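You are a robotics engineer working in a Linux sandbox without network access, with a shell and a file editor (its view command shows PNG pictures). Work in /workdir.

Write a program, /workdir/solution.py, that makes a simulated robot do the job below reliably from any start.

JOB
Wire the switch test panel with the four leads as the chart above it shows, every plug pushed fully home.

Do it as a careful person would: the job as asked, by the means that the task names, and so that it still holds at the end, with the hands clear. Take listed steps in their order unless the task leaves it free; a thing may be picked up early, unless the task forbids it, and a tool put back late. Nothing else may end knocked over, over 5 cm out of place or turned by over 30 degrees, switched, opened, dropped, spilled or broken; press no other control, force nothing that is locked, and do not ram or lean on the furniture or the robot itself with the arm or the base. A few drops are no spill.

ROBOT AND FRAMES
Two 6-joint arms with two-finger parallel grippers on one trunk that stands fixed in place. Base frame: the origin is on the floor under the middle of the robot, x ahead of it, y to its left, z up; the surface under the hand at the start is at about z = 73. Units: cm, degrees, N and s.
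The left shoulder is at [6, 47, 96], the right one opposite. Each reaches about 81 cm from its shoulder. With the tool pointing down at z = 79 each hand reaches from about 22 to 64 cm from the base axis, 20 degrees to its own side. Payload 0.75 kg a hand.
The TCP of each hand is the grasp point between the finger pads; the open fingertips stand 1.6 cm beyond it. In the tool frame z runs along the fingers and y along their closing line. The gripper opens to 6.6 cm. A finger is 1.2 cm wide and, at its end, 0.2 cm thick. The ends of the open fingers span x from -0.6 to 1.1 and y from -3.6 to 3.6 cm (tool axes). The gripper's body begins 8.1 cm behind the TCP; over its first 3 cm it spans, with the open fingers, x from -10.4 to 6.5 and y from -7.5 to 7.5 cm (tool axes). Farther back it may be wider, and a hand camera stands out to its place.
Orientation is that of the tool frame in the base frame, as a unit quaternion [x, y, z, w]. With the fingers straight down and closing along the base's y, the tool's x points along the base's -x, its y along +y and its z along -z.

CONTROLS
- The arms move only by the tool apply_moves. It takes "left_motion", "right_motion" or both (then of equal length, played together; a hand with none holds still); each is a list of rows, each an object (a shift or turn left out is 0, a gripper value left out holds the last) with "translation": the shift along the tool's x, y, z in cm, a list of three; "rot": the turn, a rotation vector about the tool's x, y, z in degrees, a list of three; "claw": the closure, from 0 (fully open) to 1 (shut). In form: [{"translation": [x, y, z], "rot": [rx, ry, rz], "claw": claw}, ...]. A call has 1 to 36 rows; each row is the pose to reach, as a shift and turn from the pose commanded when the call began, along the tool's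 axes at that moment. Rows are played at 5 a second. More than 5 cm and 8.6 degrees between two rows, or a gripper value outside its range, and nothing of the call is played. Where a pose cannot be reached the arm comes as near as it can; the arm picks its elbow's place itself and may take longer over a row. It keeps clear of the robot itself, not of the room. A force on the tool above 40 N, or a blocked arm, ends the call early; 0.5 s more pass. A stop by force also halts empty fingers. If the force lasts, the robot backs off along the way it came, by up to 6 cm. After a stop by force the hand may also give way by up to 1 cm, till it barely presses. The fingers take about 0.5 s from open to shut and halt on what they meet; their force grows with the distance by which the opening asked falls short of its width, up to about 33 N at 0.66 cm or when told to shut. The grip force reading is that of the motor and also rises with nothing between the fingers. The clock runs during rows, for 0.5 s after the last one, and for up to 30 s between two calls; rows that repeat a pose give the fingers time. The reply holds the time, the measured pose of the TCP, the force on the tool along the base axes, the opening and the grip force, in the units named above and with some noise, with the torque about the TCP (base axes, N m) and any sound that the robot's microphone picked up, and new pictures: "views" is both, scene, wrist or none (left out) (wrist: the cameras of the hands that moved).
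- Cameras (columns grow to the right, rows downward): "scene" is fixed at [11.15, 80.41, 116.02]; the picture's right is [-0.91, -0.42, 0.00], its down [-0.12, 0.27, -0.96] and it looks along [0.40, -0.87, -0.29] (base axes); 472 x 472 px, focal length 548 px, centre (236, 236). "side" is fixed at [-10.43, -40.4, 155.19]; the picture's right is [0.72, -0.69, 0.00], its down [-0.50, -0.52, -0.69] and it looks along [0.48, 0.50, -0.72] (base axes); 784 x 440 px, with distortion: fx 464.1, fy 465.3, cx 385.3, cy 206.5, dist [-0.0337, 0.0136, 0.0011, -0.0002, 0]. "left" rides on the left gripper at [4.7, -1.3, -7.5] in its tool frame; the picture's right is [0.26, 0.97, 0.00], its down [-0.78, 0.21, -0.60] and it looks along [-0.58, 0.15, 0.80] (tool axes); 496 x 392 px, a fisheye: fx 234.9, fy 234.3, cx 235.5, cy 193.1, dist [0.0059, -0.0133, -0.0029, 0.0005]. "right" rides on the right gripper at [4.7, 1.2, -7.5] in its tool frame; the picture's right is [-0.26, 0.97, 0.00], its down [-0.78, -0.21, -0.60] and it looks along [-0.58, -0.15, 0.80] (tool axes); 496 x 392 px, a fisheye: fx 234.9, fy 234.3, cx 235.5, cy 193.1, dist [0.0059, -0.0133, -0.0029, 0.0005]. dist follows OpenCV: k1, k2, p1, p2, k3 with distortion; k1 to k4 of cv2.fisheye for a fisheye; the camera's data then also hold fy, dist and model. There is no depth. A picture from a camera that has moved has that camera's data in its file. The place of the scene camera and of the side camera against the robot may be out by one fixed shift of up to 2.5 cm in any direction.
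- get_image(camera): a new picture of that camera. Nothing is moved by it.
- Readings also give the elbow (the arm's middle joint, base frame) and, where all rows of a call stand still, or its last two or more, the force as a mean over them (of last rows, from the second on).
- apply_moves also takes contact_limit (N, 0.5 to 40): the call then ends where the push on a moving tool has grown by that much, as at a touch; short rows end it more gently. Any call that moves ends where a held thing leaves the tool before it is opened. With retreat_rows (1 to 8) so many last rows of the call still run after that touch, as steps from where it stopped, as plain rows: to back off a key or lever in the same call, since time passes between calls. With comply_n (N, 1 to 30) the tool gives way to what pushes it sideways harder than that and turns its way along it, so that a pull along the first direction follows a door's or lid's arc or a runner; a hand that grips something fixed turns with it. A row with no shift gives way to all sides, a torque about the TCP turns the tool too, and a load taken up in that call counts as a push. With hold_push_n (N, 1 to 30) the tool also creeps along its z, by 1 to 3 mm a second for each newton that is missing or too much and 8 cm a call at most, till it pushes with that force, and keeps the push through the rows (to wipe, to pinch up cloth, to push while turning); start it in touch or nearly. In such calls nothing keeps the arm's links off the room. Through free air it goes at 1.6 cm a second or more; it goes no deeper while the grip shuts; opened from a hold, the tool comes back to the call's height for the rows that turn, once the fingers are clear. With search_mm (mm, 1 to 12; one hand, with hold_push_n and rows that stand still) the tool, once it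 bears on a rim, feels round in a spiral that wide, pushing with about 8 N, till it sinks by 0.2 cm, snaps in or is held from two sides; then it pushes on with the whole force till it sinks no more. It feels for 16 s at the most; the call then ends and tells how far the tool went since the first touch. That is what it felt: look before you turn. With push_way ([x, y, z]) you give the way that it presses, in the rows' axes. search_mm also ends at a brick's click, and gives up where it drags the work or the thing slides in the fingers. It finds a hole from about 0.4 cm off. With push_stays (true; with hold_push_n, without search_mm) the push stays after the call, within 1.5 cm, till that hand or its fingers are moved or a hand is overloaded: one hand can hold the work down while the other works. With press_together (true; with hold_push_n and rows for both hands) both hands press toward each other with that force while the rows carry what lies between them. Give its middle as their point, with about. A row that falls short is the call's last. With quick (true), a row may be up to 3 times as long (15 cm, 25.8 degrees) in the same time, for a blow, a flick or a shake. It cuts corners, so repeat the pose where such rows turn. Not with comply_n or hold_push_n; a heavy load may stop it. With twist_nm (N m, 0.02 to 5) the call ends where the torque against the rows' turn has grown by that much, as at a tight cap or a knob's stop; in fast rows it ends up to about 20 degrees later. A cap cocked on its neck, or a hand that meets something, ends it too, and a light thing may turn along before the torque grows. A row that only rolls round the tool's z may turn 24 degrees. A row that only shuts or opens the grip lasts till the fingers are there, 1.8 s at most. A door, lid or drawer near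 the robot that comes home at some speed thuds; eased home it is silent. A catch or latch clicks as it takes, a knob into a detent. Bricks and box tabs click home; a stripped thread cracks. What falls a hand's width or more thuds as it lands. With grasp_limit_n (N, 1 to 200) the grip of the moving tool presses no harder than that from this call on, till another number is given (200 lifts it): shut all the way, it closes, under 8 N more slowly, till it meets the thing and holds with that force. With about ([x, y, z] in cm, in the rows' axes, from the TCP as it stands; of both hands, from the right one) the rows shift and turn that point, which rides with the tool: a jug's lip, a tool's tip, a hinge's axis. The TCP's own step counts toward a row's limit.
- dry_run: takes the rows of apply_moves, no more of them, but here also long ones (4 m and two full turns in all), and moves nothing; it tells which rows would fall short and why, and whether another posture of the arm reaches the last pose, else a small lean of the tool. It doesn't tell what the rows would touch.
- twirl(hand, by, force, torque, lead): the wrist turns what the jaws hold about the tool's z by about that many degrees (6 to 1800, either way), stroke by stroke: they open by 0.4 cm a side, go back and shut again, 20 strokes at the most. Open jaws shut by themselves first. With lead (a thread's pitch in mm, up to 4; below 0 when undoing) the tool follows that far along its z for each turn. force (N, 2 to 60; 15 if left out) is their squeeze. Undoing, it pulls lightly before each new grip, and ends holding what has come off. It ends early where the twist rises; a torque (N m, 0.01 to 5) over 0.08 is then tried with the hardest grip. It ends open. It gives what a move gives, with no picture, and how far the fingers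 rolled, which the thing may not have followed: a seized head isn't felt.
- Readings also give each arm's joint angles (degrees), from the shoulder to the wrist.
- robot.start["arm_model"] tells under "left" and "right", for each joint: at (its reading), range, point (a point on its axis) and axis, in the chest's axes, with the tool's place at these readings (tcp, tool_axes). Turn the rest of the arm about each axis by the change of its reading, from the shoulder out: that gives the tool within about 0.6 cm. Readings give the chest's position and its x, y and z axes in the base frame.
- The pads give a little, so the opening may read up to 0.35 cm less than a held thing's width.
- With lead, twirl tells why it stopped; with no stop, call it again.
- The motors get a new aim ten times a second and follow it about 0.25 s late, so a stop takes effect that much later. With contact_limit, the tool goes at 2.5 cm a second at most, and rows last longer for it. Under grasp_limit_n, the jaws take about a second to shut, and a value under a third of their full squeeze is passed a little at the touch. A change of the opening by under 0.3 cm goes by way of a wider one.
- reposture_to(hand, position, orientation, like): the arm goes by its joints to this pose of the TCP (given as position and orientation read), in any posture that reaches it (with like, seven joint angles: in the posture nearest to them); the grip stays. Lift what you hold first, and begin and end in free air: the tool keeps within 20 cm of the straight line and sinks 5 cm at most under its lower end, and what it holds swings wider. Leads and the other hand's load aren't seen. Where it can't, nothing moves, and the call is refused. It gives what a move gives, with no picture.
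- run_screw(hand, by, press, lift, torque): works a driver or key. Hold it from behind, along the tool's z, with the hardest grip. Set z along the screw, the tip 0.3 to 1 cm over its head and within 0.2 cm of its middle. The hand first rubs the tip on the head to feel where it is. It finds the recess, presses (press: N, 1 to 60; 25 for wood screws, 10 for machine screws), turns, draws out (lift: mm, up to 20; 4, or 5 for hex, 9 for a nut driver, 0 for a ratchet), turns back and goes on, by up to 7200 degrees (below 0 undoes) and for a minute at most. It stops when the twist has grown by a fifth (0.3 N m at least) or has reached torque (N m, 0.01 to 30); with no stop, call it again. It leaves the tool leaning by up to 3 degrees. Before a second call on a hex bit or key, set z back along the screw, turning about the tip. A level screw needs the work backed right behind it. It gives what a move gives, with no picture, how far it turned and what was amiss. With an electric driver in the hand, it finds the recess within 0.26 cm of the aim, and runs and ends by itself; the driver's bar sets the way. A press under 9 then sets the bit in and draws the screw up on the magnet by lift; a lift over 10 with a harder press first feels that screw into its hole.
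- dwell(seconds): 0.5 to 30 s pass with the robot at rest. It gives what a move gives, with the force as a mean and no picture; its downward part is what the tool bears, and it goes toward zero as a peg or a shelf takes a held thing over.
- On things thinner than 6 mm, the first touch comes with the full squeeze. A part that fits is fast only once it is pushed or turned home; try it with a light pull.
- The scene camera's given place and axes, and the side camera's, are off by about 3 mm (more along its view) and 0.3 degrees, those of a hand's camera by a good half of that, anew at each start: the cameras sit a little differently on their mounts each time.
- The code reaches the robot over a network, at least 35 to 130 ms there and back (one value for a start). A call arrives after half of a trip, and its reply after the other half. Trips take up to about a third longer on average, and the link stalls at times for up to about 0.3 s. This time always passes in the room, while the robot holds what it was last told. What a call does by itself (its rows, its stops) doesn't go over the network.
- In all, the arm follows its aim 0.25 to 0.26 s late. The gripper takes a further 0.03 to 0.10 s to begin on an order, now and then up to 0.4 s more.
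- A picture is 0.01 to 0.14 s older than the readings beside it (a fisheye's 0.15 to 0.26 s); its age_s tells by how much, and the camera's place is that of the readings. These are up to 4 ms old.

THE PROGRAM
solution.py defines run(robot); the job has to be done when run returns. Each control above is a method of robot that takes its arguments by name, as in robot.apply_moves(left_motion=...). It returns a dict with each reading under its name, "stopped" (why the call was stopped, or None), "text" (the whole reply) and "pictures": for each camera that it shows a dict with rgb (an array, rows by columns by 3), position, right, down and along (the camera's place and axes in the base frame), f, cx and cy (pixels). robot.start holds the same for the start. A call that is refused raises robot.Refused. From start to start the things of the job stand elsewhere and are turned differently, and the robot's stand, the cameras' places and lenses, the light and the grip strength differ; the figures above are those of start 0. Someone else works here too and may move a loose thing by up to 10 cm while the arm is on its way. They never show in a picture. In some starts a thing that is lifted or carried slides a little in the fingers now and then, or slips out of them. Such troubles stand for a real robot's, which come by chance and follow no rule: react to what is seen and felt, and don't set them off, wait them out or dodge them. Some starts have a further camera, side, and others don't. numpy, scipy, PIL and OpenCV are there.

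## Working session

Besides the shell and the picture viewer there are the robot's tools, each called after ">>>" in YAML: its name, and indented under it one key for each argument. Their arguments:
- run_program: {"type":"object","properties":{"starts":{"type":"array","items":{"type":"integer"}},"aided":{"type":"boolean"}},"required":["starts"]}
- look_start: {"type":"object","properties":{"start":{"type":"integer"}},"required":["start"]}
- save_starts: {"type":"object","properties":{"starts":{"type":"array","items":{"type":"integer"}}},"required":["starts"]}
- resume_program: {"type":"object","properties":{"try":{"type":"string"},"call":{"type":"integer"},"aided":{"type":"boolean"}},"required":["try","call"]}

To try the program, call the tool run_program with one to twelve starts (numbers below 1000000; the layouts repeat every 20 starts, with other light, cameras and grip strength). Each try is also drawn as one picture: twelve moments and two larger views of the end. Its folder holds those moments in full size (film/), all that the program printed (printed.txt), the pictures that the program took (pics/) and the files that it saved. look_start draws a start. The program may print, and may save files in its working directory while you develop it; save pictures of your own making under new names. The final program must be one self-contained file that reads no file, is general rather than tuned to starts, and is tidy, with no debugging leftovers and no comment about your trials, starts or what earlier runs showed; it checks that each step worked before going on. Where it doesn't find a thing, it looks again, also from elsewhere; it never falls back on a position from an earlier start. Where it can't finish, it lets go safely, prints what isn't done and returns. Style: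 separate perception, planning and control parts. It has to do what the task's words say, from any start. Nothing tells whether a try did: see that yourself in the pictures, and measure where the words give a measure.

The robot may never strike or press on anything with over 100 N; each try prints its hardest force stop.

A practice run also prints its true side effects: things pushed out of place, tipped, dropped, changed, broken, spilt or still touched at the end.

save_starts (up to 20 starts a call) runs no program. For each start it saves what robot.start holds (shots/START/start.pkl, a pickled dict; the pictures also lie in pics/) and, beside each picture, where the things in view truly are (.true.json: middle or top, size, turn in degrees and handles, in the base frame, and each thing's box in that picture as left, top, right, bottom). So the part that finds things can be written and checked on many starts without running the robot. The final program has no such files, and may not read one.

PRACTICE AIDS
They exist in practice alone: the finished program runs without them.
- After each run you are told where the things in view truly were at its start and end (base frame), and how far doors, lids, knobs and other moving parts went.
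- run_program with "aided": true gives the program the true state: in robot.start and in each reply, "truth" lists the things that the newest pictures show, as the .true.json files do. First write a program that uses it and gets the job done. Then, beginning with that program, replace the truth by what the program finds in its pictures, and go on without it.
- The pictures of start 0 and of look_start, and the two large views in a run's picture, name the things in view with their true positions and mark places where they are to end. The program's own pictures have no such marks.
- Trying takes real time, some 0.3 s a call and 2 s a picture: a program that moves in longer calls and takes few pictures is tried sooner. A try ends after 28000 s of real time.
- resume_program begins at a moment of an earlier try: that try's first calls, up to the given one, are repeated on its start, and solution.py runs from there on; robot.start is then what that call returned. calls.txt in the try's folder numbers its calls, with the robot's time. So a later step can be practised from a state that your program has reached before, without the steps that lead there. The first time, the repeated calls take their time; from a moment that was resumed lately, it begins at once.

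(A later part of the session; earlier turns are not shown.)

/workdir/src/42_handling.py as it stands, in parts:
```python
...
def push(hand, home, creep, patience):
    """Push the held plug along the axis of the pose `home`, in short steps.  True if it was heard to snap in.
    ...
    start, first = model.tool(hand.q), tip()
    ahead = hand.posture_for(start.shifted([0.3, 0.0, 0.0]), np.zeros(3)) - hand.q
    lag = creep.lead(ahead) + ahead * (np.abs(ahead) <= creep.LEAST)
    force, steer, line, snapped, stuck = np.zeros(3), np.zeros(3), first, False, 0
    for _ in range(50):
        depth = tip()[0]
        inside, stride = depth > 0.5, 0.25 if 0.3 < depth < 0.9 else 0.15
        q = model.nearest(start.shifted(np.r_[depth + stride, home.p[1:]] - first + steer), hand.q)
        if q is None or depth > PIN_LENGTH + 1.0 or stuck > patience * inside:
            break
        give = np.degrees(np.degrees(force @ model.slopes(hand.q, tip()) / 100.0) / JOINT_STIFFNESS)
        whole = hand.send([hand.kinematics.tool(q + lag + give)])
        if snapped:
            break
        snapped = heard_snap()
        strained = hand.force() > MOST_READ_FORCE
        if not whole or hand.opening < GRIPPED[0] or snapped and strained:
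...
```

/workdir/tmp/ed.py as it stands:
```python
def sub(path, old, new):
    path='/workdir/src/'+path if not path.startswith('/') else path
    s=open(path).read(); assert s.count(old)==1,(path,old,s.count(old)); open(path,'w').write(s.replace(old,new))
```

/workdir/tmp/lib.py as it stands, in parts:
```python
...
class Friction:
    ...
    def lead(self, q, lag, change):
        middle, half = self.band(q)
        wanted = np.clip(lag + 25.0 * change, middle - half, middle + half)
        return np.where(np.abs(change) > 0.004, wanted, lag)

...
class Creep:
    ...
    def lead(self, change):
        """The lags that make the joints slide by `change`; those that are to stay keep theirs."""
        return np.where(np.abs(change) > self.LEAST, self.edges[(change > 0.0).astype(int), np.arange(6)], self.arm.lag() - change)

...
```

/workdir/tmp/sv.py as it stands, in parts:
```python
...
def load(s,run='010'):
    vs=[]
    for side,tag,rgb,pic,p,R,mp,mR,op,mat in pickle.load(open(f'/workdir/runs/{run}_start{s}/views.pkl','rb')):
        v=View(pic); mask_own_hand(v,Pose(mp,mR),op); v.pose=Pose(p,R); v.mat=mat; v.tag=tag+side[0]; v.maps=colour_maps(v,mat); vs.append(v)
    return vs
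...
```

```bash
cd /workdir/tmp; cat > ps.py <<'E'
import sys,glob,pickle,re,numpy as np,os
np.set_printoptions(precision=1,suppress=True,linewidth=250)
tot=0;rows=[]
for d in sorted(glob.glob('/workdir/runs/'+sys.argv[1]+'_*')):
    L=pickle.load(open(d+'/log.pkl','rb'))
    F={e['n']:np.linalg.norm(e['F']) for e in L}
    lines=open(d+'/notes.txt').read().split('\n')
    start=None;kind=None;snap=None
    for l in lines:
        m=re.match(r'\[(\d+)\]',l)
        if not m: continue
        n=int(m.group(1))
        if ' lined' in l: start=n;kind='first';snap=None
        if 'PRESS' in l: start=n+3;kind='press';snap=None
        if 'snap' in l: snap=n
        if 'PUSH ' in l:
            f=np.array([F[k] for k in range(start+1,n+1)])
            tot+=1
            if kind==sys.argv[2] and (f.max()>float(sys.argv[3]) or (kind=='press' and snap) or (kind=='first' and not snap)): print(os.path.basename(d),n,kind,'snap',snap and snap-n,f[-14:].round().astype(int))
print(tot)
E
python3 ps.py 023 first 35; python3 ps.py 018 first 35;  python3 ps.py 023 press 50;python3 ps.py 018 press 50
```

```text
023_start122 457 first snap None [10  8 15 17 18 17 16 15 17 14 18 20  3]
023_start127 180 first snap -3 [11 18 26 38 29 15 20 17 33 33 33 39 14 12]
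023_start127 289 first snap None [15 15 16 14 11 14  8 10  9 10 11 14 12  2]
023_start127 309 first snap None [14 16 16 19 15  8 10  8 11 10 10 11 13  9]
023_start127 329 first snap None [15 16 18 20 20 17 10 13 14  9 14 13 15 11]
023_start127 393 first snap -2 [16 11 24 21 21 22 27 32 29 20 29 27 38 22]
023_start130 81 first snap None [11 11 12 12 18 16 15 14 17 13 13 16 16  3]
023_start130 389 first snap -2 [20 16  7 21 19 19 23 23 23 25 20 31 37  2]
023_start130 448 first snap -2 [18 20 18 21 19 24 25 20 27 25 28 25 36  2]
023_start131 175 first snap None [23 23  7  8 12 15 17 18 27 37 10]
023_start131 215 first snap -1 [26 15 16 17 35 34 36 24 39  6 30 25 36 23]
023_start131 287 first snap None [11 11 14 14 15 14 10 14 13 15 14 15 13  2]
023_start131 306 first snap None [11 12 12 14 15 13 15 16 11 16 15 19 20  5]
023_start131 326 first snap None [11 11 11 18 21 21 19 20 13 11 11 13 13  2]
023_start131 493 first snap None [24 27 28 33 34 34 34 37 33 30 36 36 35 10]
023_start131 542 first snap None [11 15 16 18 18 17 18 17 21 22  4]
023_start133 108 first snap -1 [23 26 25 27 27 16 25 31 21 30 35 31 34 13]
023_start133 332 first snap None [10 10 10 16 18 17 21 25 23 22 24 22 24  2]
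023_start137 297 first snap None [17 17 20 22 20 17 14 10 18 14 15  4]
023_start149 142 first snap None [13 14 16 17 12 13 11 12 10 10 12 15  4]
023_start149 162 first snap None [13 15 14 16 17 10 15 10 13 16 13 12 17  2]
023_start149 182 first snap None [14 15 15 14 14 15 13 17 12 13 10 13 16  3]
023_start149 210 first snap -2 [10 22 19 21 28 23 21 27 28 28 29 32 38  6]
023_start149 250 first snap -2 [24 27 22 26 24 24 37 36 28 21 31 23  4 21]
023_start149 433 first snap None [13 13 12 14 15 17 14 14 16 14 12 14 16  3]
023_start149 453 first snap None [13 13 13 14 19 17 12 10 11 11 12 14 16  3]
023_start155 222 first snap None [15 17 17 18  9 12  9  9 12 15 15 14  3]
023_start155 287 first snap None [17 17 21 22 15  9 14 20 13 15 13 12 14 11]
023_start155 317 first snap None [20 20 24 21  5 13  5 19  8 23 31 35 14 24]
023_start169 182 first snap -3 [25  8 10 21 25 20 23 33 28 27 22 39  3 19]
023_start175 221 first snap -2 [21 21 18 19 22 24 17 23 25 18 24 26 36  7]
201
018_start54 135 first snap -2 [12 15 17 17 17 18 17 22 18 16 21 24 37  4]
018_start54 325 first snap None [14 15 17 14 12 11  9 10 15 14 13 14  3]
018_start54 426 first snap -2 [22 17 21 22 19 27 35 17 25 40 28 22 12 30]
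018_start55 202 first snap None [14 14 17 16 19  8 11  8 10 12 10 12 12  4]
018_start55 259 first snap -2 [22 22 25 26 28 26 29 32 32 24 29 32 36  2]
018_start55 441 first snap -1 [25 17 20 17 13 20 27 16 33 29 27 27 39 21]
018_start55 571 first snap None [16 17 12 12 14 11 11 15 23 23  7]
018_start55 589 first snap None [17 19 11 16 14  9  9 10 11 15  7]
018_start55 608 first snap None [15 17 18 16  8  6 11 14 16 13 16 16  3]
018_start55 629 first snap None [10 15 15 15 20 18  9 13 15 13 12 11 12  4]
018_start55 655 first snap None [14 16 15 20 12 15 15 18 16 16 17 21 23 10]
018_start55 685 first snap None [18 23 24 26 25 33 37 27 34 34 39 39 39  2]
018_start59 110 first snap -2 [25 22  6 18 22 25 28 16 32 30 24 26 35 10]
018_start59 257 first snap None [17 16 19 16 21 13 14 21 13 12 15 21  8]
018_start59 491 first snap -2 [20 16 22 21 26 21 14 26 24 29 26 33 36  9]
018_start64 230 first snap None [15 14 16 18 17 21 19 15 20 17 13 16 15 11]
018_start64 250 first snap None [14 14 16 20 13  7  6  8 14 13 12 13 14  5]
018_start64 269 first snap None [14 15 18 19 10 12  9  9 10 12 14 14  9]
018_start64 295 first snap -1 [19 21 19 22 26 23 28 33 26 33 31 30 35  2]
018_start64 325 first snap None [ 8 21 26 28 33 17]
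018_start64 345 first snap None [22 23 24 25  6 14  6 14  9 12 14 16  8]
018_start64 363 first snap None [22 24 23  5 13 14 23 32 24 37  4]
018_start64 384 first snap -2 [22 22 25 26 27 30 31 30 34 33 32 32 36  3]
018_start64 420 first snap None [15 19  5  9  7  4 15 12  8 22 17 10 11  6]
018_start64 439 first snap None [18 18 20  9  6  4 11 15 12 27 28 39  6]
018_start64 603 first snap None [ 9  7  4  5  6 12 14 17 20 21 17 18 17  6]
018_start67 115 first snap None [25 40 21 26 16  9 25 24 15 15 16 15 15 14]
018_start67 180 first snap None [32 15 21 31 31 24 37 36 34 33 32 38 37 22]
018_start67 657 first snap -2 [25 27 19 23 25 33 34 40 25 16 22 22 14 31]
018_start69 375 first snap None [11  8 10  9  9 15  9 14 12 10 14 14 13  4]
018_start73 225 first snap -2 [22 25 27 16 22 24 22 28 32 31 28 30 35 21]
195
023_start131 506 press snap -2 [18 21 20 20 17 15 18  2]
023_start133 345 press snap -2 [16 18 20 26 18 25 29  3]
023_start155 334 press snap -2 [21 24 20 30 19 32 36 27 22 24 38 15]
201
195
```

```bash
cd /workdir; grep -n "jostled" src/* tmp/*.py | grep -v lib.py | cut -c1-200; cat src/31_room.py
```

```text
src/32_moves.py:75:    A socket is `served` once a plug was brought to it, `doubtful` if that didn't snap in, and `jostled` if leads
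src/32_moves.py:82:        self.served, self.filled, self.doubtful, self.jostled = set(), set(), set(), set()
src/50_job.py:113:        scene.jostled = set(scene.filled)
src/50_job.py:132:        scene.jostled.discard(socket)
src/50_job.py:143:                scene.jostled.add(socket)
src/50_job.py:151:        A tug can draw a plug out by less than the cameras show, so in the end the jostled ones get another push.
src/50_job.py:157:        due = scene.jostled.union(scene.proud) if len(scene.filled) == len(SOCKETS) else scene.proud
tmp/lib_018.py:1242:    A socket is `served` once a plug was brought to it, `doubtful` if that didn't snap in, and `jostled` if leads
tmp/lib_018.py:1249:        self.served, self.filled, self.doubtful, self.jostled = set(), set(), set(), set()
tmp/lib_018.py:2244:        scene.jostled = set(scene.filled)
tmp/lib_018.py:2263:        scene.jostled.discard(socket)
tmp/lib_018.py:2274:                scene.jostled.add(socket)
tmp/lib_018.py:2282:        A tug can draw a plug out by less than the cameras show, so in the end the jostled ones get another push.
tmp/lib_018.py:2288:        due = scene.jostled.union(scene.proud) if len(scene.filled) == len(SOCKETS) else scene.proud
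tmp/solution_018.py:1242:    A socket is `served` once a plug was brought to it, `doubtful` if that didn't snap in, and `jostled` if leads
tmp/solution_018.py:1249:        self.served, self.filled, self.doubtful, self.jostled = set(), set(), set(), set()
tmp/solution_018.py:2244:        scene.jostled = set(scene.filled)
tmp/solution_018.py:2263:        scene.jostled.discard(socket)
tmp/solution_018.py:2274:                scene.jostled.add(socket)
tmp/solution_018.py:2282:        A tug can draw a plug out by less than the cameras show, so in the end the jostled ones get another push.
tmp/solution_018.py:2288:        due = scene.jostled.union(scene.proud) if len(scene.filled) == len(SOCKETS) else scene.proud
# ======================================================================================
# Planning: keeping clear of things
# ======================================================================================

# Boxes in the panel frame: the panel, two switches, the lamp, chart and wall, and the next workplace.
FIXTURES = np.array([[(0.0, -30.0, 0.0), (10.0, 30.0, 16.9)],
                     [(-2.2, 6.2, 9.0), (0.0, 13.8, 16.3)], [(-2.2, -13.8, 9.0), (0.0, -6.2, 16.3)],
                     [(-2.6, -27.2, 10.3), (0.0, -22.8, 14.8)], [(8.0, -99.0, 0.0), (99.0, 99.0, 99.0)],
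                     [(-99.0, 47.0, 0.0), (99.0, 99.0, 5.0)], [(-8.0, 45.0, 0.0), (99.0, 99.0, 30.0)]])
# The robot's own deck, in the base frame.
DECK = np.array([[(-99.0, -99.0, 0.0), (17.5, 99.0, 83.5)]])
PLUG_BALLS = np.array([(1.0, 0.0, 0.0, 0.35), (-0.5, 0.0, 0.0, 0.75), (-1.25, 0.0, 0.0, 0.75), (-2.0, 0.0, 0.0, 0.75),
                       (-2.7, 0.0, 0.0, 0.75), (-3.7, 0.0, 0.0, 0.5)])
CABLE_SPAN, CARRYING_HEIGHT = 25.0, 20.0


def hand_balls(opening):
    """Balls (x, y, z, radius) in the tool frame that cover the hand."""
    finger = np.array([(-0.1, 0.15, 1.4, 0.25), (0.65, 0.15, 1.4, 0.25), (0.25, 0.2, 0.5, 0.7), (0.25, 0.6, -1.0, 1.2),
                       (0.25, 1.2, -2.8, 1.6), (-0.6, 1.8, -4.7, 1.7), (1.1, 1.8, -4.7, 1.7)]) + [0.0, opening / 2.0, 0.0, 0.0]
    half = np.vstack([finger, [(0.0, 3.0, -8.7, 2.1), (0.0, 6.0, -8.7, 2.1), (5.0, 1.3, -8.2, 1.7),
                               (-9.4, 1.3, -11.3, 1.8), (-7.2, 1.3, -12.4, 1.8)]])
    body = [(0.0, 0.0, -8.7, 2.1), (-0.8, 0.0, -12.0, 3.6), (-0.5, 0.0, -16.0, 4.0), (0.0, 0.0, -20.0, 4.0)]
    return np.vstack([half, half * [1.0, -1.0, 1.0, 1.0], body])


def placed_balls(pose, balls):
    return np.column_stack([pose.out(balls[:, :3]), balls[:, 3]])


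def arm_balls(model, q, balls):
    """The balls that ride with the tool, and some along the forearm, at a posture."""
    elbow, wrist, tool = model.links(q)
    forearm = wrist + np.linspace(0.2, 1.0, 5)[:, None] * (elbow - wrist)
    return np.vstack([placed_balls(tool, balls), np.column_stack([forearm, np.full(len(forearm), 4.0)])])


def box_distance(points, boxes):
    beyond = np.maximum(boxes[:, 0] - points[..., None, :], points[..., None, :] - boxes[:, 1])
    return (np.linalg.norm(np.maximum(beyond, 0.0), axis=-1) + np.minimum(beyond.max(axis=-1), 0.0)).min(axis=-1)


class Router:
    """Finds ways for one arm that keep clear of the fixtures and of the balls `others`.

    With a plug in the hand (`hold`: its pose in the tool frame) they also keep it upright and, if its
    lead is tied to `anchor`, within the cable's span of that.
    """

    def __init__(self, model, others, opening, hold=None, anchor=None):
        self.model, self.others, self.hold, self.anchor = model, others, hold, anchor
        self.balls = hand_balls(opening)
        if hold is not None:
            self.balls = np.vstack([self.balls, placed_balls(hold, PLUG_BALLS)])

    def clearance(self, path):
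        """For each posture, the room to the nearest thing and to the bench."""
        balls = np.array([arm_balls(self.model, q, self.balls) for q in path])
        points = balls[..., :3]
        room = np.minimum(box_distance(points, FIXTURES), box_distance(self.model.base.into(points), DECK))
        apart = np.linalg.norm(points[..., None, :] - self.others[:, :3], axis=-1) - self.others[:, 3]
        room = np.minimum(room, apart.min(axis=-1, initial=np.inf))
        return (room - balls[..., 3]).min(axis=1), (points[..., 2] - balls[..., 3]).min(axis=1)

    def postures(self, tool, slack=JOINT_MARGIN):
        return [q for q in self.model.postures(tool) if self.model.slack(q) > slack]

    def can_stand(self, tool):
        """The postures for a tool pose that leave room all round."""
        return [q for q in self.postures(tool, JOINT_MARGIN + 3.0) if self.clearance([q])[0][0] > 0.7]

    def close_way(self, q, tool, margin=0.25):
        """The straight way to a pose near the work, or None."""
        path = self.model.line(q, tool)
        if path is None:
            return None
        room = self.clearance([q] + path)[0]
        return path if room[1:].min() > min(margin, room[0] - 0.1) else None

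    def _safe(self, path):
        room, height = self.clearance(path)
        if room.min() < min(2.0, room[0] - 0.2, room[-1] - 0.2) or height.min() < min(4.0, height[0] - 0.2, height[-1] - 0.2):
            return False
        if self.hold is None:
            return True
        plugs = [self.model.tool(q) @ self.hold for q in path]
        if min(plug.R[2, 2] for plug in plugs) < min(0.6, plugs[0].R[2, 2] - 0.1, plugs[-1].R[2, 2] - 0.1):
            return False
        spans = [0.0 if self.anchor is None else np.linalg.norm(plug.out(CABLE_ROOT) - self.anchor) for plug in plugs]
        return max(spans) < max(CABLE_SPAN, spans[0] + 0.5)

    def _leg(self, a, b):
        line = self.model.line(a, self.model.tool(b))
        smooth = line is not None and np.abs(line[-1] - b).max() < 1.0 and np.abs(np.diff([a] + line, axis=0)).max() < 9.0
        if smooth and self._safe([a] + line):
            return line
        swing = self.model.swing(a, b)
        return swing if swing is not None and min(map(self.model.slack, swing)) > 0.5 and self._safe([a] + swing) else None

    def _clearings(self, q):
        """Postures above and behind q, where the hand has more room."""
        tool = self.model.tool(q)
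        lines = (self.model.line(q, tool.shifted(shift)) for shift in ([0, 0, 4], [-4, 0, 3], [-8, 0, 8], [-14, 0, 14]))
        return [line[-1] for line in lines if line is not None]

    def _length(self, chain):
        return sum(np.linalg.norm((b - a) * [1.0, 1.0, 1.0, 0.3, 0.3, 0.3]) + 3.0 for a, b in zip(chain, chain[1:]))

    def far_way(self, q, goals):
        """The shortest safe way from q to one of the postures `goals`, or None."""
        if len(goals) == 1 and (direct := self._leg(q, goals[0])) is not None:
            return direct
        firsts = [[q]] + [[q, via] for via in self._clearings(q)]
        lasts = [last for goal in goals for last in [[goal]] + [[via, goal] for via in self._clearings(goal)]]
        legs = {}
        for chain in sorted((first + last for first in firsts for last in lasts), key=self._length):
            path = []
            for a, b in zip(chain, chain[1:]):
                key = (id(a), id(b))
                if key not in legs:
                    legs[key] = self._leg(a, b)
                if legs[key] is None:
                    break
                path += legs[key]
            else:
                return path
        return None

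    def _aloft(self, q, height, tether):
        """The posture with the held plug raised from q to `height`, or as far as a cable from `tether` lets it."""
        tool = self.model.tool(q)
        root = (tool @ self.hold).out(CABLE_ROOT)
        back = min(-6.0 - (tool @ self.hold).out(PIN_TIP)[0], 0.0)
        span = np.linalg.norm((root + [back, 0.0, 0.0] - tether)[:2])
        rise = min(height, tether[2] + np.sqrt(max((CABLE_SPAN - 1.0) ** 2 - span ** 2, 0.0))) - root[2]
        line = self.model.line(q, tool.shifted([back, 0.0, rise])) if rise > 2.0 else [q]
        return line and line[-1]

    def lofty_way(self, q, goal, tether):
        """A way for the held plug that lifts its cable over what lies between: up, across and down."""
        travel = np.linalg.norm((self.model.tool(goal).p - self.model.tool(q).p)[:2])
        for share in (1.0, 0.75, 0.5):
            vias = [self._aloft(end, share * min(6.0 + 0.7 * travel, CARRYING_HEIGHT), tether) for end in (q, goal)]
            if all(via is not None for via in vias):
                legs = [self._leg(a, b) for a, b in zip([q] + vias, vias + [goal])]
                if all(legs):
                    return sum(legs, [])
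        return self.far_way(q, [goal])
```

```bash
cd /workdir; cat src/32_moves.py
```

```text
# ======================================================================================
# Planning: what a springy lead does when one of its plugs is moved
# ======================================================================================

LEAD_SPAN = 27.0
BENCH_SIDES = (-35.0, 46.0)
SPLINE = np.array([((1 - t) ** 3, 3 * t * (1 - t) ** 2, 3 * t ** 2 * (1 - t), t ** 3) for t in np.linspace(0.0, 1.0, 16)])


def easy_splay(span):
    """How far each plug of a relaxed lead points away from the line between the two."""
    return np.interp(span, [0.0, 6.7, 13.7, 20.0, 25.0, 28.0, 33.0], [130.0, 113.0, 90.0, 68.0, 47.0, 33.0, 0.0])


@dataclass
class Lay:
    """A lead as the middles and yaws of its two plugs.  Each of these may be an array, for many lays at once."""
    middle: np.ndarray
    yaw: np.ndarray
    mate_middle: np.ndarray
    mate_yaw: np.ndarray

    @staticmethod
    def between(plug, mate):
        return Lay(plug.out([PLUG_MIDDLE]), yaw_of([plug.R[:, 0]]), mate.out([PLUG_MIDDLE]), yaw_of([mate.R[:, 0]]))

    def reversed(self):
        return Lay(self.mate_middle, self.mate_yaw, self.middle, self.yaw)

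    def chord(self):
        return (self.middle - self.mate_middle) * [1.0, 1.0, 0.0] + 1e-9

    def span(self):
        return np.linalg.norm(self.chord(), axis=-1)

    def splays(self):
        """How far the plug and its mate point away from the line through both."""
        bearing = yaw_of(self.chord())
        return wrap(self.yaw - bearing), wrap(self.mate_yaw - bearing - 180.0)

    def strain(self):
        """By how many degrees the plug is turned from where the cable would have it."""
        return np.abs(np.abs(self.splays()[0]) - easy_splay(self.span()))

    def moved(self, middle, yaw, anchored):
        """The lay once the plug is at another place.  A loose mate turns after it, and is dragged if need be."""
        (middle, mate_middle), (yaw, mate_yaw) = np.broadcast_arrays(middle, self.mate_middle), np.broadcast_arrays(yaw, self.mate_yaw)
        lay = Lay(middle, yaw, mate_middle, mate_yaw)
        if not anchored:
            facing = yaw_of(lay.chord()) + np.where(lay.splays()[0] < 0.0, -1.0, 1.0) * (180.0 - easy_splay(lay.span()))
            lay.mate_yaw = wrap(facing + np.clip(wrap(lay.mate_yaw - facing), -20.0, 20.0))
            lay.mate_middle = lay.mate_middle + unit(lay.chord()) * np.maximum(lay.span() - LEAD_SPAN, 0.0)[:, None]
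        return lay

    def twists(self, after):
        """Whether the cable gets a twist on the way to the lay `after`, as when the plugs change sides."""
        turned = wrap(after.yaw - self.yaw) - wrap(after.mate_yaw - self.mate_yaw)
        return np.abs(np.subtract(*after.splays()) - np.subtract(*self.splays()) - turned) > 180.0

    def cable(self):
        """Points on the mat along the lead: a spline that leaves each plug by its tail."""
        reach = np.interp(self.span(), [0.0, LEAD_SPAN], [26.0, 16.0])[:, None]
        corners = [self.middle, self.middle - reach * heading(self.yaw), self.mate_middle - reach * heading(self.mate_yaw), self.mate_middle]
        return (SPLINE @ np.stack(corners, axis=-2))[..., :2]


def gaps_to(points, others):
    """The distance on the mat from each of the points to the nearest of the others."""
    return cKDTree(others[:, :2]).query(points[..., :2])[0]


class Scene:
    """What is known of the leads: their sockets, which of these are filled, where the loose plugs lie, and the crossings.

    A socket is `served` once a plug was brought to it, `doubtful` if that didn't snap in, and `jostled` if leads
    were moved since it was pushed.  `proud` gives the gaps of the plugs that need another push at once.
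    """

    def __init__(self):
        self.wiring, self.views, self.crossings = {}, [], []
        self.loose = {colour: [] for colour in COLOURS}
        self.served, self.filled, self.doubtful, self.jostled = set(), set(), set(), set()
        self.proud = {}

    def free_sockets(self, colour):
        return [socket for socket in self.wiring[colour] if socket not in self.filled]

    def anchor(self, colour):
        """Where the lead leaves the panel, if one end of it is plugged in."""
        return next((SOCKETS[socket] + CABLE_ROOT for socket in self.wiring[colour] if socket in self.filled), None)

    def ends(self, colour, without=None):
        """The poses of a lead's plugs, as far as they are known."""
        return ([Pose(SOCKETS[socket]) for socket in self.wiring[colour] if socket in self.filled]
                + [plug.pose for plug in self.loose[colour] if plug is not without])

    def cables(self, colours):
        """Points on the mat along the leads of these colours."""
        points = [np.zeros((0, 2))]
        for ends in map(self.ends, colours):
            points += [Lay.between(*ends).cable()[0]] if len(ends) == 2 else [end.out([PLUG_MIDDLE])[:, :2] for end in ends]
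        return np.vstack(points)

    def passes(self, colour, point):
        """Whether a lead runs near a point of the mat."""
        return bool(self.ends(colour)) and gaps_to(point, self.cables([colour])) < 6.0

    def balls(self, without=None):
        """The plugs as obstacles; those in sockets with the stiff first stretch of their cables."""
        stub = np.vstack([PLUG_BALLS[1:], [(-5.0, 0.0, 0.0, 0.3), (-6.0, 0.0, -0.2, 0.2)]])
        balls = [placed_balls(Pose(SOCKETS[socket]), stub) for socket in self.filled]
        balls += [placed_balls(plug.pose, PLUG_BALLS) for plugs in self.loose.values() for plug in plugs if plug is not without]
        return np.vstack([np.zeros((0, 4))] + balls)

    def in_loop(self, colour, points, margin=2.2):
        """Whether the lead of that colour, plugged in at both ends, hangs over or round points of the mat."""
        sides = SOCKET_Y[self.wiring[colour]]
        radius = np.ptp(sides) / 2.0
        bend = radius * np.pi / 2.0 - 20.3
        margin = margin + 2.5 * ramp(points[..., 0], -10.0, -7.0)
        return np.hypot(np.minimum(points[..., 0] - bend, 0.0), points[..., 1] - sides.mean()) < radius + margin


# ======================================================================================
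# Planning: which plug goes where, and how it is held
# ======================================================================================

# Grips as (yaw of the hand against the plug, tilt, cost).  A plug is pushed home only from behind.
PUSHING_GRIPS = [(0.0, 40.0, 0.0), (0.0, 33.0, 0.3), (0.0, 46.0, 1.0)]
CARRYING_GRIPS = PUSHING_GRIPS + [(0.0, 18.0, 0.6), (0.0, 0.0, 0.8), (180.0, 0.0, 1.5), (180.0, 20.0, 1.5), (180.0, 40.0, 1.5)]
CABLE_GRIPS = [(0.0, 30.0, 3.0), (0.0, 5.0, 3.0), (180.0, 20.0, 3.5)]
OPENINGS = (3.2, 2.5, 1.9)
HOLDING, RELEASING = 1.3, 2.6
TWIST_COST = 5.0
ROLLS = (0.0, 15.0, -15.0, 28.0, -28.0, 40.0, -40.0)
SPOTS = np.array([(x, y, PLUG_HALF, yaw) for yaw in np.arange(-140.0, 141.0, 20.0)
                  for x in np.arange(-26.5, -8.0, 1.5) for y in np.arange(-30.0, 41.0, 2.0)])
SPOT_MIDDLES, SPOT_YAWS = SPOTS[:, :3], SPOTS[:, 3]
FOOTPRINT = np.array([(x, y, 0.0) for x in np.arange(-2.4, 3.1, 0.9) for y in np.arange(-2.0, 2.1, 0.4)])
FINGER_SWEEP = np.array(list(itertools.product(np.arange(-0.4, 1.3, 0.4), np.linspace(-0.5, 0.5, 11), np.arange(-4.0, 1.5, 0.35))))


def grip_pose(yaw, tilt):
    """The tool in a lying plug's frame: the fingertips just off the mat, the pads on the body's middle."""
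    c, s = np.cos(np.radians(tilt)), np.sin(np.radians(tilt))
    height = 0.2 + 1.6 * c + 0.85 * s
    ahead = (height - 0.275 * s - 0.8) * s / c - 0.275 * c
    return Pose([-1.68, 0.0, height - PLUG_HALF] - ahead * heading(yaw), tool_axes(yaw, tilt))


def at_socket(socket, roll, depth, rise=0.0, aside=0.0):
    """A plug on a socket's axis with its front at `depth`, or off the axis toward its own top or left."""
    return Pose(SOCKETS[socket], turn("x", roll)) @ Pose([depth, aside, rise])


def entry_poses(socket, roll):
    """The plug as it comes up to a socket, as it sits in it, and where the open hand leaves to."""
    return at_socket(socket, roll, -4.5, 2.0), at_socket(socket, roll, 0.0), at_socket(socket, roll, -3.5, 5.5)


def strain_of(model, q):
    """The cost of a posture near the end of a joint's range."""
    return 15.0 / max(model.slack(q), 1.0)


def socket_entries(router, hold, socket):
    """The ways in which an arm can push a plug home, the best first: (cost, roll, posture before the socket)."""
    found = []
    for roll in ROLLS:
        before, home, after = (pose @ hold.inverse() for pose in entry_poses(socket, roll))
        for q in router.postures(home):
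            room, height = router.clearance([q])
            if room[0] > 0.1 and height[0] > 2.0:
                ways = [router.close_way(q, pose, margin=0.1) for pose in (before, after)]
                if all(way is not None and np.abs(way[-1] - q).max() < 45.0 for way in ways):
                    awkward = ramp(abs(q[4]), 22.0, 8.0) + 2.0 * ramp(room[0], 0.4, 0.1)
                    found.append((abs(roll) / 25.0 + strain_of(router.model, q) + awkward, roll, ways[0][-1]))
    return sorted(found, key=lambda entry: entry[0])


def at_spots(points):
    """Points given about a plug's middle, for a plug at each of the spots."""
    return SPOT_MIDDLES[:, None] + np.einsum("nij,kj->nki", turn("z", SPOT_YAWS), points)


def apart(plug):
    """How far each spot is from a plug's pose, ten degrees counting as a cm."""
    return np.linalg.norm(SPOT_MIDDLES - plug.out(PLUG_MIDDLE), axis=1) + np.abs(wrap(SPOT_YAWS - yaw_of(plug.R[:, 0]))) / 10.0


def hemmed_in(middles, yaws):
    """How far plugs lie too near the panel for a hand, which is the wider the more they are turned (0 to 1)."""
    return ramp(middles[..., 0] + 9.0 * np.abs(np.sin(np.radians(yaws))), -5.0, -1.0)


@dataclass
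class Grip:
    """How a hand takes a plug.  It is `fouled` if another lead would come between the fingers with it."""
    side: str
    tool: Pose
    by_cable: bool
    rise: np.ndarray
    opening: float
    hover: np.ndarray
    fouled: bool
    cost: float

    def on(self, plug):
        return (flat if self.by_cable else resting)(plug.pose) @ self.tool


@dataclass
class Move:
    """A plug is taken with a grip and goes either into a socket or to a spot on the mat."""
    colour: str
    plug: Sighting
    grip: Grip
    cost: float
    socket: int = None
    spot: Pose = None
    uncovers: bool = False
    worked: bool = False


class Reach:
    """What the arms can do with a plug in a scene.  `models` are their kinematics."""

    def __init__(self, models, scene):
        self.models, self.scene = models, scene
        self.plan = plan_maps(scene.views)
        self.usual_entries = {}

    def router(self, side, plug, opening, hold=None, anchor=None):
        return Router(self.models[side], self.scene.balls(plug), opening, hold, anchor)

    def fouled(self, colour, tool, opening):
        points = tool.out(FINGER_SWEEP * [1.0, opening + 0.2, 1.0])
        others = [other for other in COLOURS if other != colour and self.scene.passes(other, tool.p)]
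        return bool(others) and (strand(self.scene.views, others, points[points[:, 2] > 0.3]) > 0.45).sum() > 4

    def grips_at(self, colour, plug, tool, cost, by_cable=False):
        """The ways in which the arms can come down on a plug with the tool at a pose in its frame."""
        pose = (flat if by_cable else resting)(plug.pose) @ tool
        rises = [8.0 * UP + back * pose.R[:, 2] * [1.0, 1.0, 0.0] for back in (-4.5, 0.0)] + [np.array([-4.0, 0.0, 5.0])]
        found = []
        for side in SIDES:
            routers = [self.router(side, plug, opening) for opening in OPENINGS]
            for q in routers[0].postures(pose):
                options = []
                for (narrow, router), rise in itertools.product(enumerate(routers), rises):
                    if all(option.fouled and option.opening > OPENINGS[narrow] for option in options) and router.clearance([q])[0][0] > 0.25:
                        way = router.close_way(q, pose.shifted(rise))
                        if way is not None and router.model.slack(way[-1]) > JOINT_MARGIN:
                            fouled = self.fouled(colour, pose, OPENINGS[narrow])
                            total = cost + 0.6 * narrow + 4.0 * fouled + strain_of(router.model, q)
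                            options.append(Grip(side, tool, by_cable, rise, OPENINGS[narrow], way[-1], fouled, total))
                found += sorted(options, key=lambda grip: grip.cost)[:1]
        return found

    def grips(self, colour, plug, kinds):
        return [grip for yaw, tilt, cost in kinds for grip in self.grips_at(colour, plug, grip_pose(yaw, tilt), cost)]

    def cable_grips(self, colour, plug):
        """Grips on the cable, as near the plug as there is room."""
        found = []
        for distance, pose in list(enumerate(trace_cable(self.plan[colour], plug.pose)))[::2]:
            stretch = flat(plug.pose).inverse() @ pose @ Pose([1.68, 0.0, -0.1])
            if sum(not grip.fouled for grip in found) < 4:
                found += [grip for yaw, tilt, cost in CABLE_GRIPS
                          for grip in self.grips_at(colour, plug, stretch @ grip_pose(yaw, tilt), cost + 0.2 * distance, True)]
        return found

    def entries_with(self, side, tool, socket):
        """The best few entries for a plug that is held as planned."""
        key = (side, socket, round(tool.R[2, 2], 3))
        if key not in self.usual_entries:
            self.usual_entries[key] = socket_entries(self.router(side, None, RELEASING), tool.inverse(), socket)[:4]
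        return self.usual_entries[key]

    def effort(self, plug, middle, yaw, sockets):
        """The cost for one arm to take a plug from a place, turned a little either way, into one of the sockets."""
        least = 4.0
        for side, (_, tilt, cost) in itertools.product(SIDES, PUSHING_GRIPS):
            tool = grip_pose(0.0, tilt)
            cost += min((entry[0] for socket in sockets for entry in self.entries_with(side, tool, socket)), default=np.inf)
            if cost < least:
                router = self.router(side, plug, OPENINGS[0])
                if all(router.can_stand(lying_plug(middle, yaw + swing) @ tool) for swing in (0.0, -15.0, 15.0)):
                    least = cost
        return least

    def can_carry(self, colour, plug, grip, goals):
        """Whether the held plug can go from above its place to one of the postures `goals`."""
        router = self.router(grip.side, plug, HOLDING, grip.tool.inverse(), self.scene.anchor(colour))
        return router.far_way(grip.hover, goals) is not None


class Planner(Reach):
    """Chooses the next move; `history` holds the moves made so far."""

    def __init__(self, models, scene, history):
        super().__init__(models, scene)
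        self.history = history
        self.lately = list(itertools.takewhile(lambda move: move.socket is None or not move.worked, reversed(history)))
        self.finished = [colour for colour in COLOURS if not scene.free_sockets(colour)]

    def repeats(self, plug, grip):
        """The cost of trying again what has gone wrong before, or has left the plug where it was."""
        near = [move.grip for move in self.history[-8:] if np.linalg.norm(move.plug.middle - plug.middle) < 2.0]
        return sum(2.0 if other.side == grip.side and np.allclose(other.tool.R, grip.tool.R, atol=0.05)
                   else 1.0 * (other.by_cable == grip.by_cable) for other in near)

    def lead_costs(self, colour, before, after, loops, ease, care):
        """The cost of what moving a plug does to its lead and to the others.

        The mate is to stay out of the `loops` of those leads.  A strain up to `ease` is free, and `care` weighs
        what of the cable comes to lie on other loose ones.
        """
        scene, others = self.scene, [lead for lead in COLOURS if lead != colour]
        costs = np.maximum(after.strain() - ease, 0.0) / ease + TWIST_COST * before.twists(after)
        if scene.anchor(colour) is None:
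            pull = after.mate_middle - before.mate_middle
            drag = np.linalg.norm(pull, axis=1)
            track = before.mate_middle + np.linspace(0.25, 1.0, 4)[:, None, None] * pull
            costs += 0.15 * drag + 2.5 * ramp(drag, 0.5, 4.0) * ramp(gaps_to(track, scene.cables(others)), 4.0, 2.0).max(axis=0)
            costs += 3.0 * ramp(np.abs(after.mate_yaw), 70.0, 160.0) + 2.0 * hemmed_in(after.mate_middle, after.mate_yaw)
            for lead in loops:
                caught = scene.in_loop(lead, track).any(axis=0)
                costs += caught * (1.5 + 4.0 * (lead in self.finished) * ramp(drag, 0.0, 2.0))
        else:
            costs[after.span() > LEAD_SPAN] = np.inf
        cable = after.cable()
        unfinished = scene.cables([lead for lead in others if lead not in self.finished])
        costs += care * np.minimum(ramp(gaps_to(cable, unfinished), 3.0, 1.5).sum(axis=1), 6.0)
        beyond = np.maximum(cable[..., 1] - BENCH_SIDES[1], BENCH_SIDES[0] - cable[..., 1])
        behind = DECK[0, 1, 0] - self.models["left"].base.into(np.insert(cable, 2, 0.0, axis=-1))[..., 0]
        return costs + 0.3 * np.maximum(np.maximum(beyond, behind), 0.0).max(axis=1)

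    def first_end(self, colour, lay, socket):
        """The lay of a loose lead once its plug is in that socket, and the cost of this for the lead."""
        after = lay.moved(SOCKETS[[socket]] + PLUG_MIDDLE, 0.0, False)
        last = after.reversed().moved(SOCKETS[[sum(self.scene.wiring[colour]) - socket]] + PLUG_MIDDLE, 0.0, True)
        cost = self.lead_costs(colour, lay, after, self.finished, 45.0, 0.1) + 2.0 * ramp(after.span(), 10.0, 5.0)
        return after, cost + TWIST_COST * after.reversed().twists(last)

    def first_end_cost(self, colour, plug, socket):
        """What it costs the other end of a loose lead if this plug goes into that socket."""
        mate = next((other for other in self.scene.loose[colour] if other is not plug), None)
        if mate is None:
            return 0.0
        after, cost = self.first_end(colour, Lay.between(plug.pose, mate.pose), socket)
        return cost[0] + 0.5 * self.effort(mate, after.mate_middle[0], after.mate_yaw[0], [sum(self.scene.wiring[colour]) - socket])

    def spot_costs_for_lead(self, colour, plug, loops, parked):
        """For each spot, the cost for the lead of laying this plug there, and some of that of the moves to come."""
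        ends, anchored = self.scene.ends(colour, without=plug), self.scene.anchor(colour) is not None
        if not ends:
            return 0.0
        before = Lay.between(plug.pose, ends[0])
        after = before.moved(SPOT_MIDDLES, SPOT_YAWS, anchored)
        goal = SOCKET_Y[self.scene.free_sockets(colour)].mean()
        costs = self.lead_costs(colour, before, after, loops, 18.0, 1.0 if parked else 0.25)
        costs += (0.03 if parked else 0.12) * np.maximum(np.abs([after.middle[:, 1], after.mate_middle[:, 1]] - goal) - 6.0, 0.0).sum(axis=0)
        if not anchored and not parked:
            costs += 0.5 * np.min([self.first_end(colour, lay, socket)[1] for lay in (after, after.reversed())
                                   for socket in self.scene.wiring[colour]], axis=0)
        return costs

    def plugging(self, colour):
        """The best move that takes a plug of the lead straight into a socket."""
        options = []
        for plug in self.scene.loose[colour]:
            grips = self.grips(colour, plug, PUSHING_GRIPS)
            for socket in self.scene.free_sockets(colour) if grips else []:
                lead = self.first_end_cost(colour, plug, socket)
                for grip in grips:
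                    for entry, _, q in self.entries_with(grip.side, grip.tool, socket):
                        cost = lead + grip.cost + self.repeats(plug, grip) + entry + np.abs(q - grip.hover)[3:].sum() / 200.0
                        options.append((Move(colour, plug, grip, cost, socket), q))
        options.sort(key=lambda option: option[0].cost)
        return next((move for move, q in options[:20] if self.can_carry(colour, move.plug, move.grip, [q])), None)

    def spot_costs(self, colour, plug, parked=False, out_of=None):
        """For each spot, how little it suits the plug, which may be `parked` there to clear the loop of lead `out_of`."""
        scene = self.scene
        loops = self.finished + [out_of] * (out_of is not None)
        clutter = np.max([self.plan[lead] for lead in COLOURS if lead != colour], axis=0)
        costs = 8.0 * on_plan(clutter, at_spots(FOOTPRINT)).mean(axis=1) + 2.0 * hemmed_in(SPOT_MIDDLES, SPOT_YAWS)
        costs += self.spot_costs_for_lead(colour, plug, loops, parked) + 0.006 * np.abs(SPOT_YAWS)
        costs += 0.02 * np.linalg.norm(SPOT_MIDDLES - plug.middle, axis=1)
        for lead in COLOURS:
            cost = np.inf if lead == out_of else 3.0 if lead in loops else 0.5 * (parked and lead != colour)
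            costs[scene.in_loop(lead, SPOT_MIDDLES, 3.0)] += cost
        for tried in (move.spot for move in self.lately if move.colour == colour and move.spot is not None):
            costs += 2.0 * ramp(apart(tried), 10.0, 4.0)
        gaps = gaps_to(at_spots(PLUG_AXIS[::2] - PLUG_MIDDLE), scene.balls(plug)).min(axis=1)
        return np.where((gaps > 3.0) & (apart(plug.pose) > 4.0), costs + 1.5 * ramp(gaps, 5.5, 3.0), np.inf)

    def lifting_costs(self, colour, plug, lower):
        """For each spot, how badly it serves to take this plug's end of its lead off the lead `lower`.

        If the two are woven, the end is swung back across the other, about the place where it comes out from under it.
        """
        scene = self.scene
        beneath = np.vstack([PLAN[self.plan[lower] > 0.35][:, :2], scene.cables([lower])])
        pins = [point for *pair, point in scene.crossings if pair == [lower, colour]]
        if not pins:
            lay = Lay.between(plug.pose, scene.ends(colour, without=plug)[0])
            end = lay.moved(SPOT_MIDDLES, SPOT_YAWS, scene.anchor(colour) is not None).cable()[:, :9]
            gaps = gaps_to(end, beneath).min(axis=1)
            return np.where(gaps > 1.3, 3.0 * ramp(gaps, 4.5, 1.3), np.inf)
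        pin, shares = min(pins, key=lambda point: np.linalg.norm(point - plug.middle)), np.linspace(0.0, 1.0, 20)[:, None, None]
        across = gaps_to(plug.middle + shares * (SPOT_MIDDLES - plug.middle), beneath).min(axis=0) < 0.4
        clear = gaps_to(pin + shares[8:] * (SPOT_MIDDLES - pin), beneath).min(axis=0) > 1.0
        end, was = SPOT_MIDDLES - pin, plug.middle - pin
        costs = np.abs(np.linalg.norm(end, axis=1) - np.linalg.norm(was)) + np.abs(wrap(SPOT_YAWS - yaw_of(end))) / 15.0
        return np.where(across & clear & (end @ was > 0.0), costs, np.inf)

    def shifting(self, colour, plug, costs):
        """The best move that lays a plug on one of the spots, which have those costs, from where it can go to a socket."""
        grips = self.grips(colour, plug, CARRYING_GRIPS)
        if min((grip.cost + self.repeats(plug, grip) for grip in grips), default=np.inf) > 4.0:
            grips += self.cable_grips(colour, plug)
        grips = sorted(((grip.cost + self.repeats(plug, grip), grip) for grip in grips), key=lambda option: option[0])
        # With a loose or fouled grip the plug is only drawn a little way.
        drawn = 0.3 * np.maximum(np.linalg.norm(SPOT_MIDDLES - plug.middle, axis=1) - 9.0, 0.0) + np.abs(wrap(SPOT_YAWS - plug.yaw)) / 60.0
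        routers = {side: self.router(side, plug, RELEASING) for side in SIDES}
        best, tries = Move(colour, plug, None, np.inf), 0
        for index in np.argsort(costs)[:1200] if grips else []:
            if costs[index] + grips[0][0] >= best.cost or tries > 60:
                break
            spot, effort = lying_plug(SPOT_MIDDLES[index], SPOT_YAWS[index]), None
            for cost, grip in grips:
                cost += costs[index] + drawn[index] * (grip.by_cable or grip.fouled)
                router, tool = routers[grip.side], spot @ grip.tool
                postures = router.can_stand(tool) if cost + (effort or 0.0) < best.cost else []
                if postures and effort is None:
                    effort = self.effort(plug, SPOT_MIDDLES[index], SPOT_YAWS[index], self.scene.free_sockets(colour))
                if postures and cost + effort < best.cost:
                    goals = [way[-1] for q in postures if (way := router.close_way(q, tool.shifted(5.0 * UP)))]
                    tries += 1
                    if goals and self.can_carry(colour, plug, grip, goals):
                        best = Move(colour, plug, grip, cost + effort, spot=spot)
        return best if best.grip is not None else None

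    def blocks(self, colour, other, plug):
        """Whether a plug of the lead `other` lies under this lead's loop, or near it where only its cable can be taken."""
        if self.scene.in_loop(colour, plug.middle):
            return True
        near = self.scene.in_loop(colour, plug.middle, 8.0) and hemmed_in(plug.middle, plug.yaw) > 0.5
        return near and not self.grips(other, plug, CARRYING_GRIPS)

    def in_the_way(self, colour):
        """The other leads' plugs that block this lead, the easiest to clear first: (cost, colour, plug)."""
        found = [(1.0 + min(self.spot_costs(other, plug, True, colour).min(), 10.0), other, plug)
                 for other in COLOURS if other != colour for plug in self.scene.loose[other] if self.blocks(colour, other, plug)]
        return sorted(found, key=lambda item: item[0])

    def covers(self, colour):
        """The unfinished leads that lie on this one."""
        return {upper for upper, lower, _ in self.scene.crossings if lower == colour and upper not in self.finished}

    def uncovering(self, colour):
        """The move that lifts a loose end off this lead, or out of a weave with it; the end nearest to its crossing first."""
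        scene, options = self.scene, []
        for upper, lower, point in scene.crossings:
            ends = scene.ends(upper)
            if len(ends) == 2 and any({upper, lower} == {colour, other} for other in self.covers(colour)):
                gaps = [np.linalg.norm(end.out(CABLE_ROOT) - point) for end in ends]
                options += [(min(gaps), upper, lower, plug) for plug in scene.loose[upper] if plug.pose is ends[np.argmin(gaps)]]
        for _, upper, lower, plug in sorted(options, key=lambda option: option[0])[:3]:
            move = self.shifting(upper, plug, self.spot_costs(upper, plug, True) + self.lifting_costs(upper, plug, lower))
            if move is not None and move.cost < 16.0:
                move.uncovers = True
                return move
        return None

    def wanted_move(self):
        """A lead that is begun is finished first.  Before a lead is plugged in, its loop's place is cleared."""
        scene, lately = self.scene, [move for move in self.lately if not move.uncovers]
        leads = [colour for colour in COLOURS if scene.loose[colour]]
        tries = {colour: sum(move.colour == colour for move in lately) for colour in leads}
        blockers = {colour: self.in_the_way(colour) if len(lately) < 7 else [] for colour in leads}
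        leads.sort(key=lambda colour: (tries[colour] // 6, len(scene.free_sockets(colour)),
                                       sum(item[0] for item in blockers[colour]) + 3.0 * len(self.covers(colour))))
        for colour in leads:
            for _, other, plug in blockers[colour]:
                if tries[other] < 4 and (move := self.shifting(other, plug, self.spot_costs(other, plug, True, colour))):
                    return move
            plugging = self.plugging(colour)
            if plugging is not None and plugging.cost < 5.5 + 1.0 * tries[colour]:
                return plugging
            shifts = filter(None, [self.shifting(colour, plug, self.spot_costs(colour, plug)) for plug in scene.loose[colour]])
            if move := min(shifts, key=lambda shift: shift.cost, default=plugging):
                return move
        return None

    def next_move(self):
        """The wanted move, unless another lead has first to be lifted off the one that it takes."""
        move = self.wanted_move()
        if move is not None and sum(earlier.uncovers for earlier in self.lately) < 3:
            return self.uncovering(move.colour) or move
        return move
```

```bash
cd /workdir/tmp; rm -rf src_v7; cp -r ../src src_v7; python3 - <<'E'
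from ed import sub
sub('32_moves.py','''    A socket is `served` once a plug was brought to it, `doubtful` if that didn't snap in, and `jostled` if leads
    were moved since it was pushed.  `proud` gives the gaps of the plugs that need another push at once.''','''    A socket is `served` once a plug was brought to it, `doubtful` if that didn't snap in, and `firm` if it got
    another push after the last move of a lead.  `proud` gives the gaps of the plugs that need that push at once.''')
sub('32_moves.py','self.doubtful, self.jostled =','self.doubtful, self.firm =')
sub('50_job.py','        scene.jostled = set(scene.filled)\n','        scene.firm = set()\n')
sub('50_job.py','        scene.jostled.discard(socket)\n','        scene.firm.add(socket)\n')
sub('50_job.py','                scene.jostled.add(socket)\n','                scene.firm.discard(socket)\n')
sub('50_job.py','so in the end the jostled ones get another push.','so in the end each one gets another push.')
sub('50_job.py','due = scene.jostled.union(scene.proud) if','due = (scene.filled - scene.firm).union(scene.proud) if')
sub('42_handling.py','or stuck > patience * inside:','or stuck > patience * inside and not snapped:')
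E
cd ..; ./build.sh tmp/hook.py; cat tmp/br.sh
```

```text
#!/bin/bash
# brief of runs
for r in "$@"; do echo "== $r"; grep -E "SCENE|MOVE|SETBACK|PUSH|PRESS|AGAIN|END|stopped|short|Trace|withdraw" /workdir/runs/$r/notes.txt | sed -E 's/SCENE t=[0-9]+ sim=[0-9]+ ([0-9]+) views \[[0-9, ]*\] (\{[^}]*\})?.*/V\1 \2/; s/MOVE t=[0-9]+ //; s/ q \[.*//; s/array//; s/  +/ /g; s/open 3.2//; s/np.float64//g' | awk '/\] V4 ?$/{next} /PUSH True/{printf " ok(%s)",$5; next} /PUSH False/{printf " no%s",$1; next} /\] V[0-9]/{printf " |%s %s %s %s",$2,$3,$4,$5; next} {printf "\n%s",substr($0,1,200)} END{print ""}'; done
```

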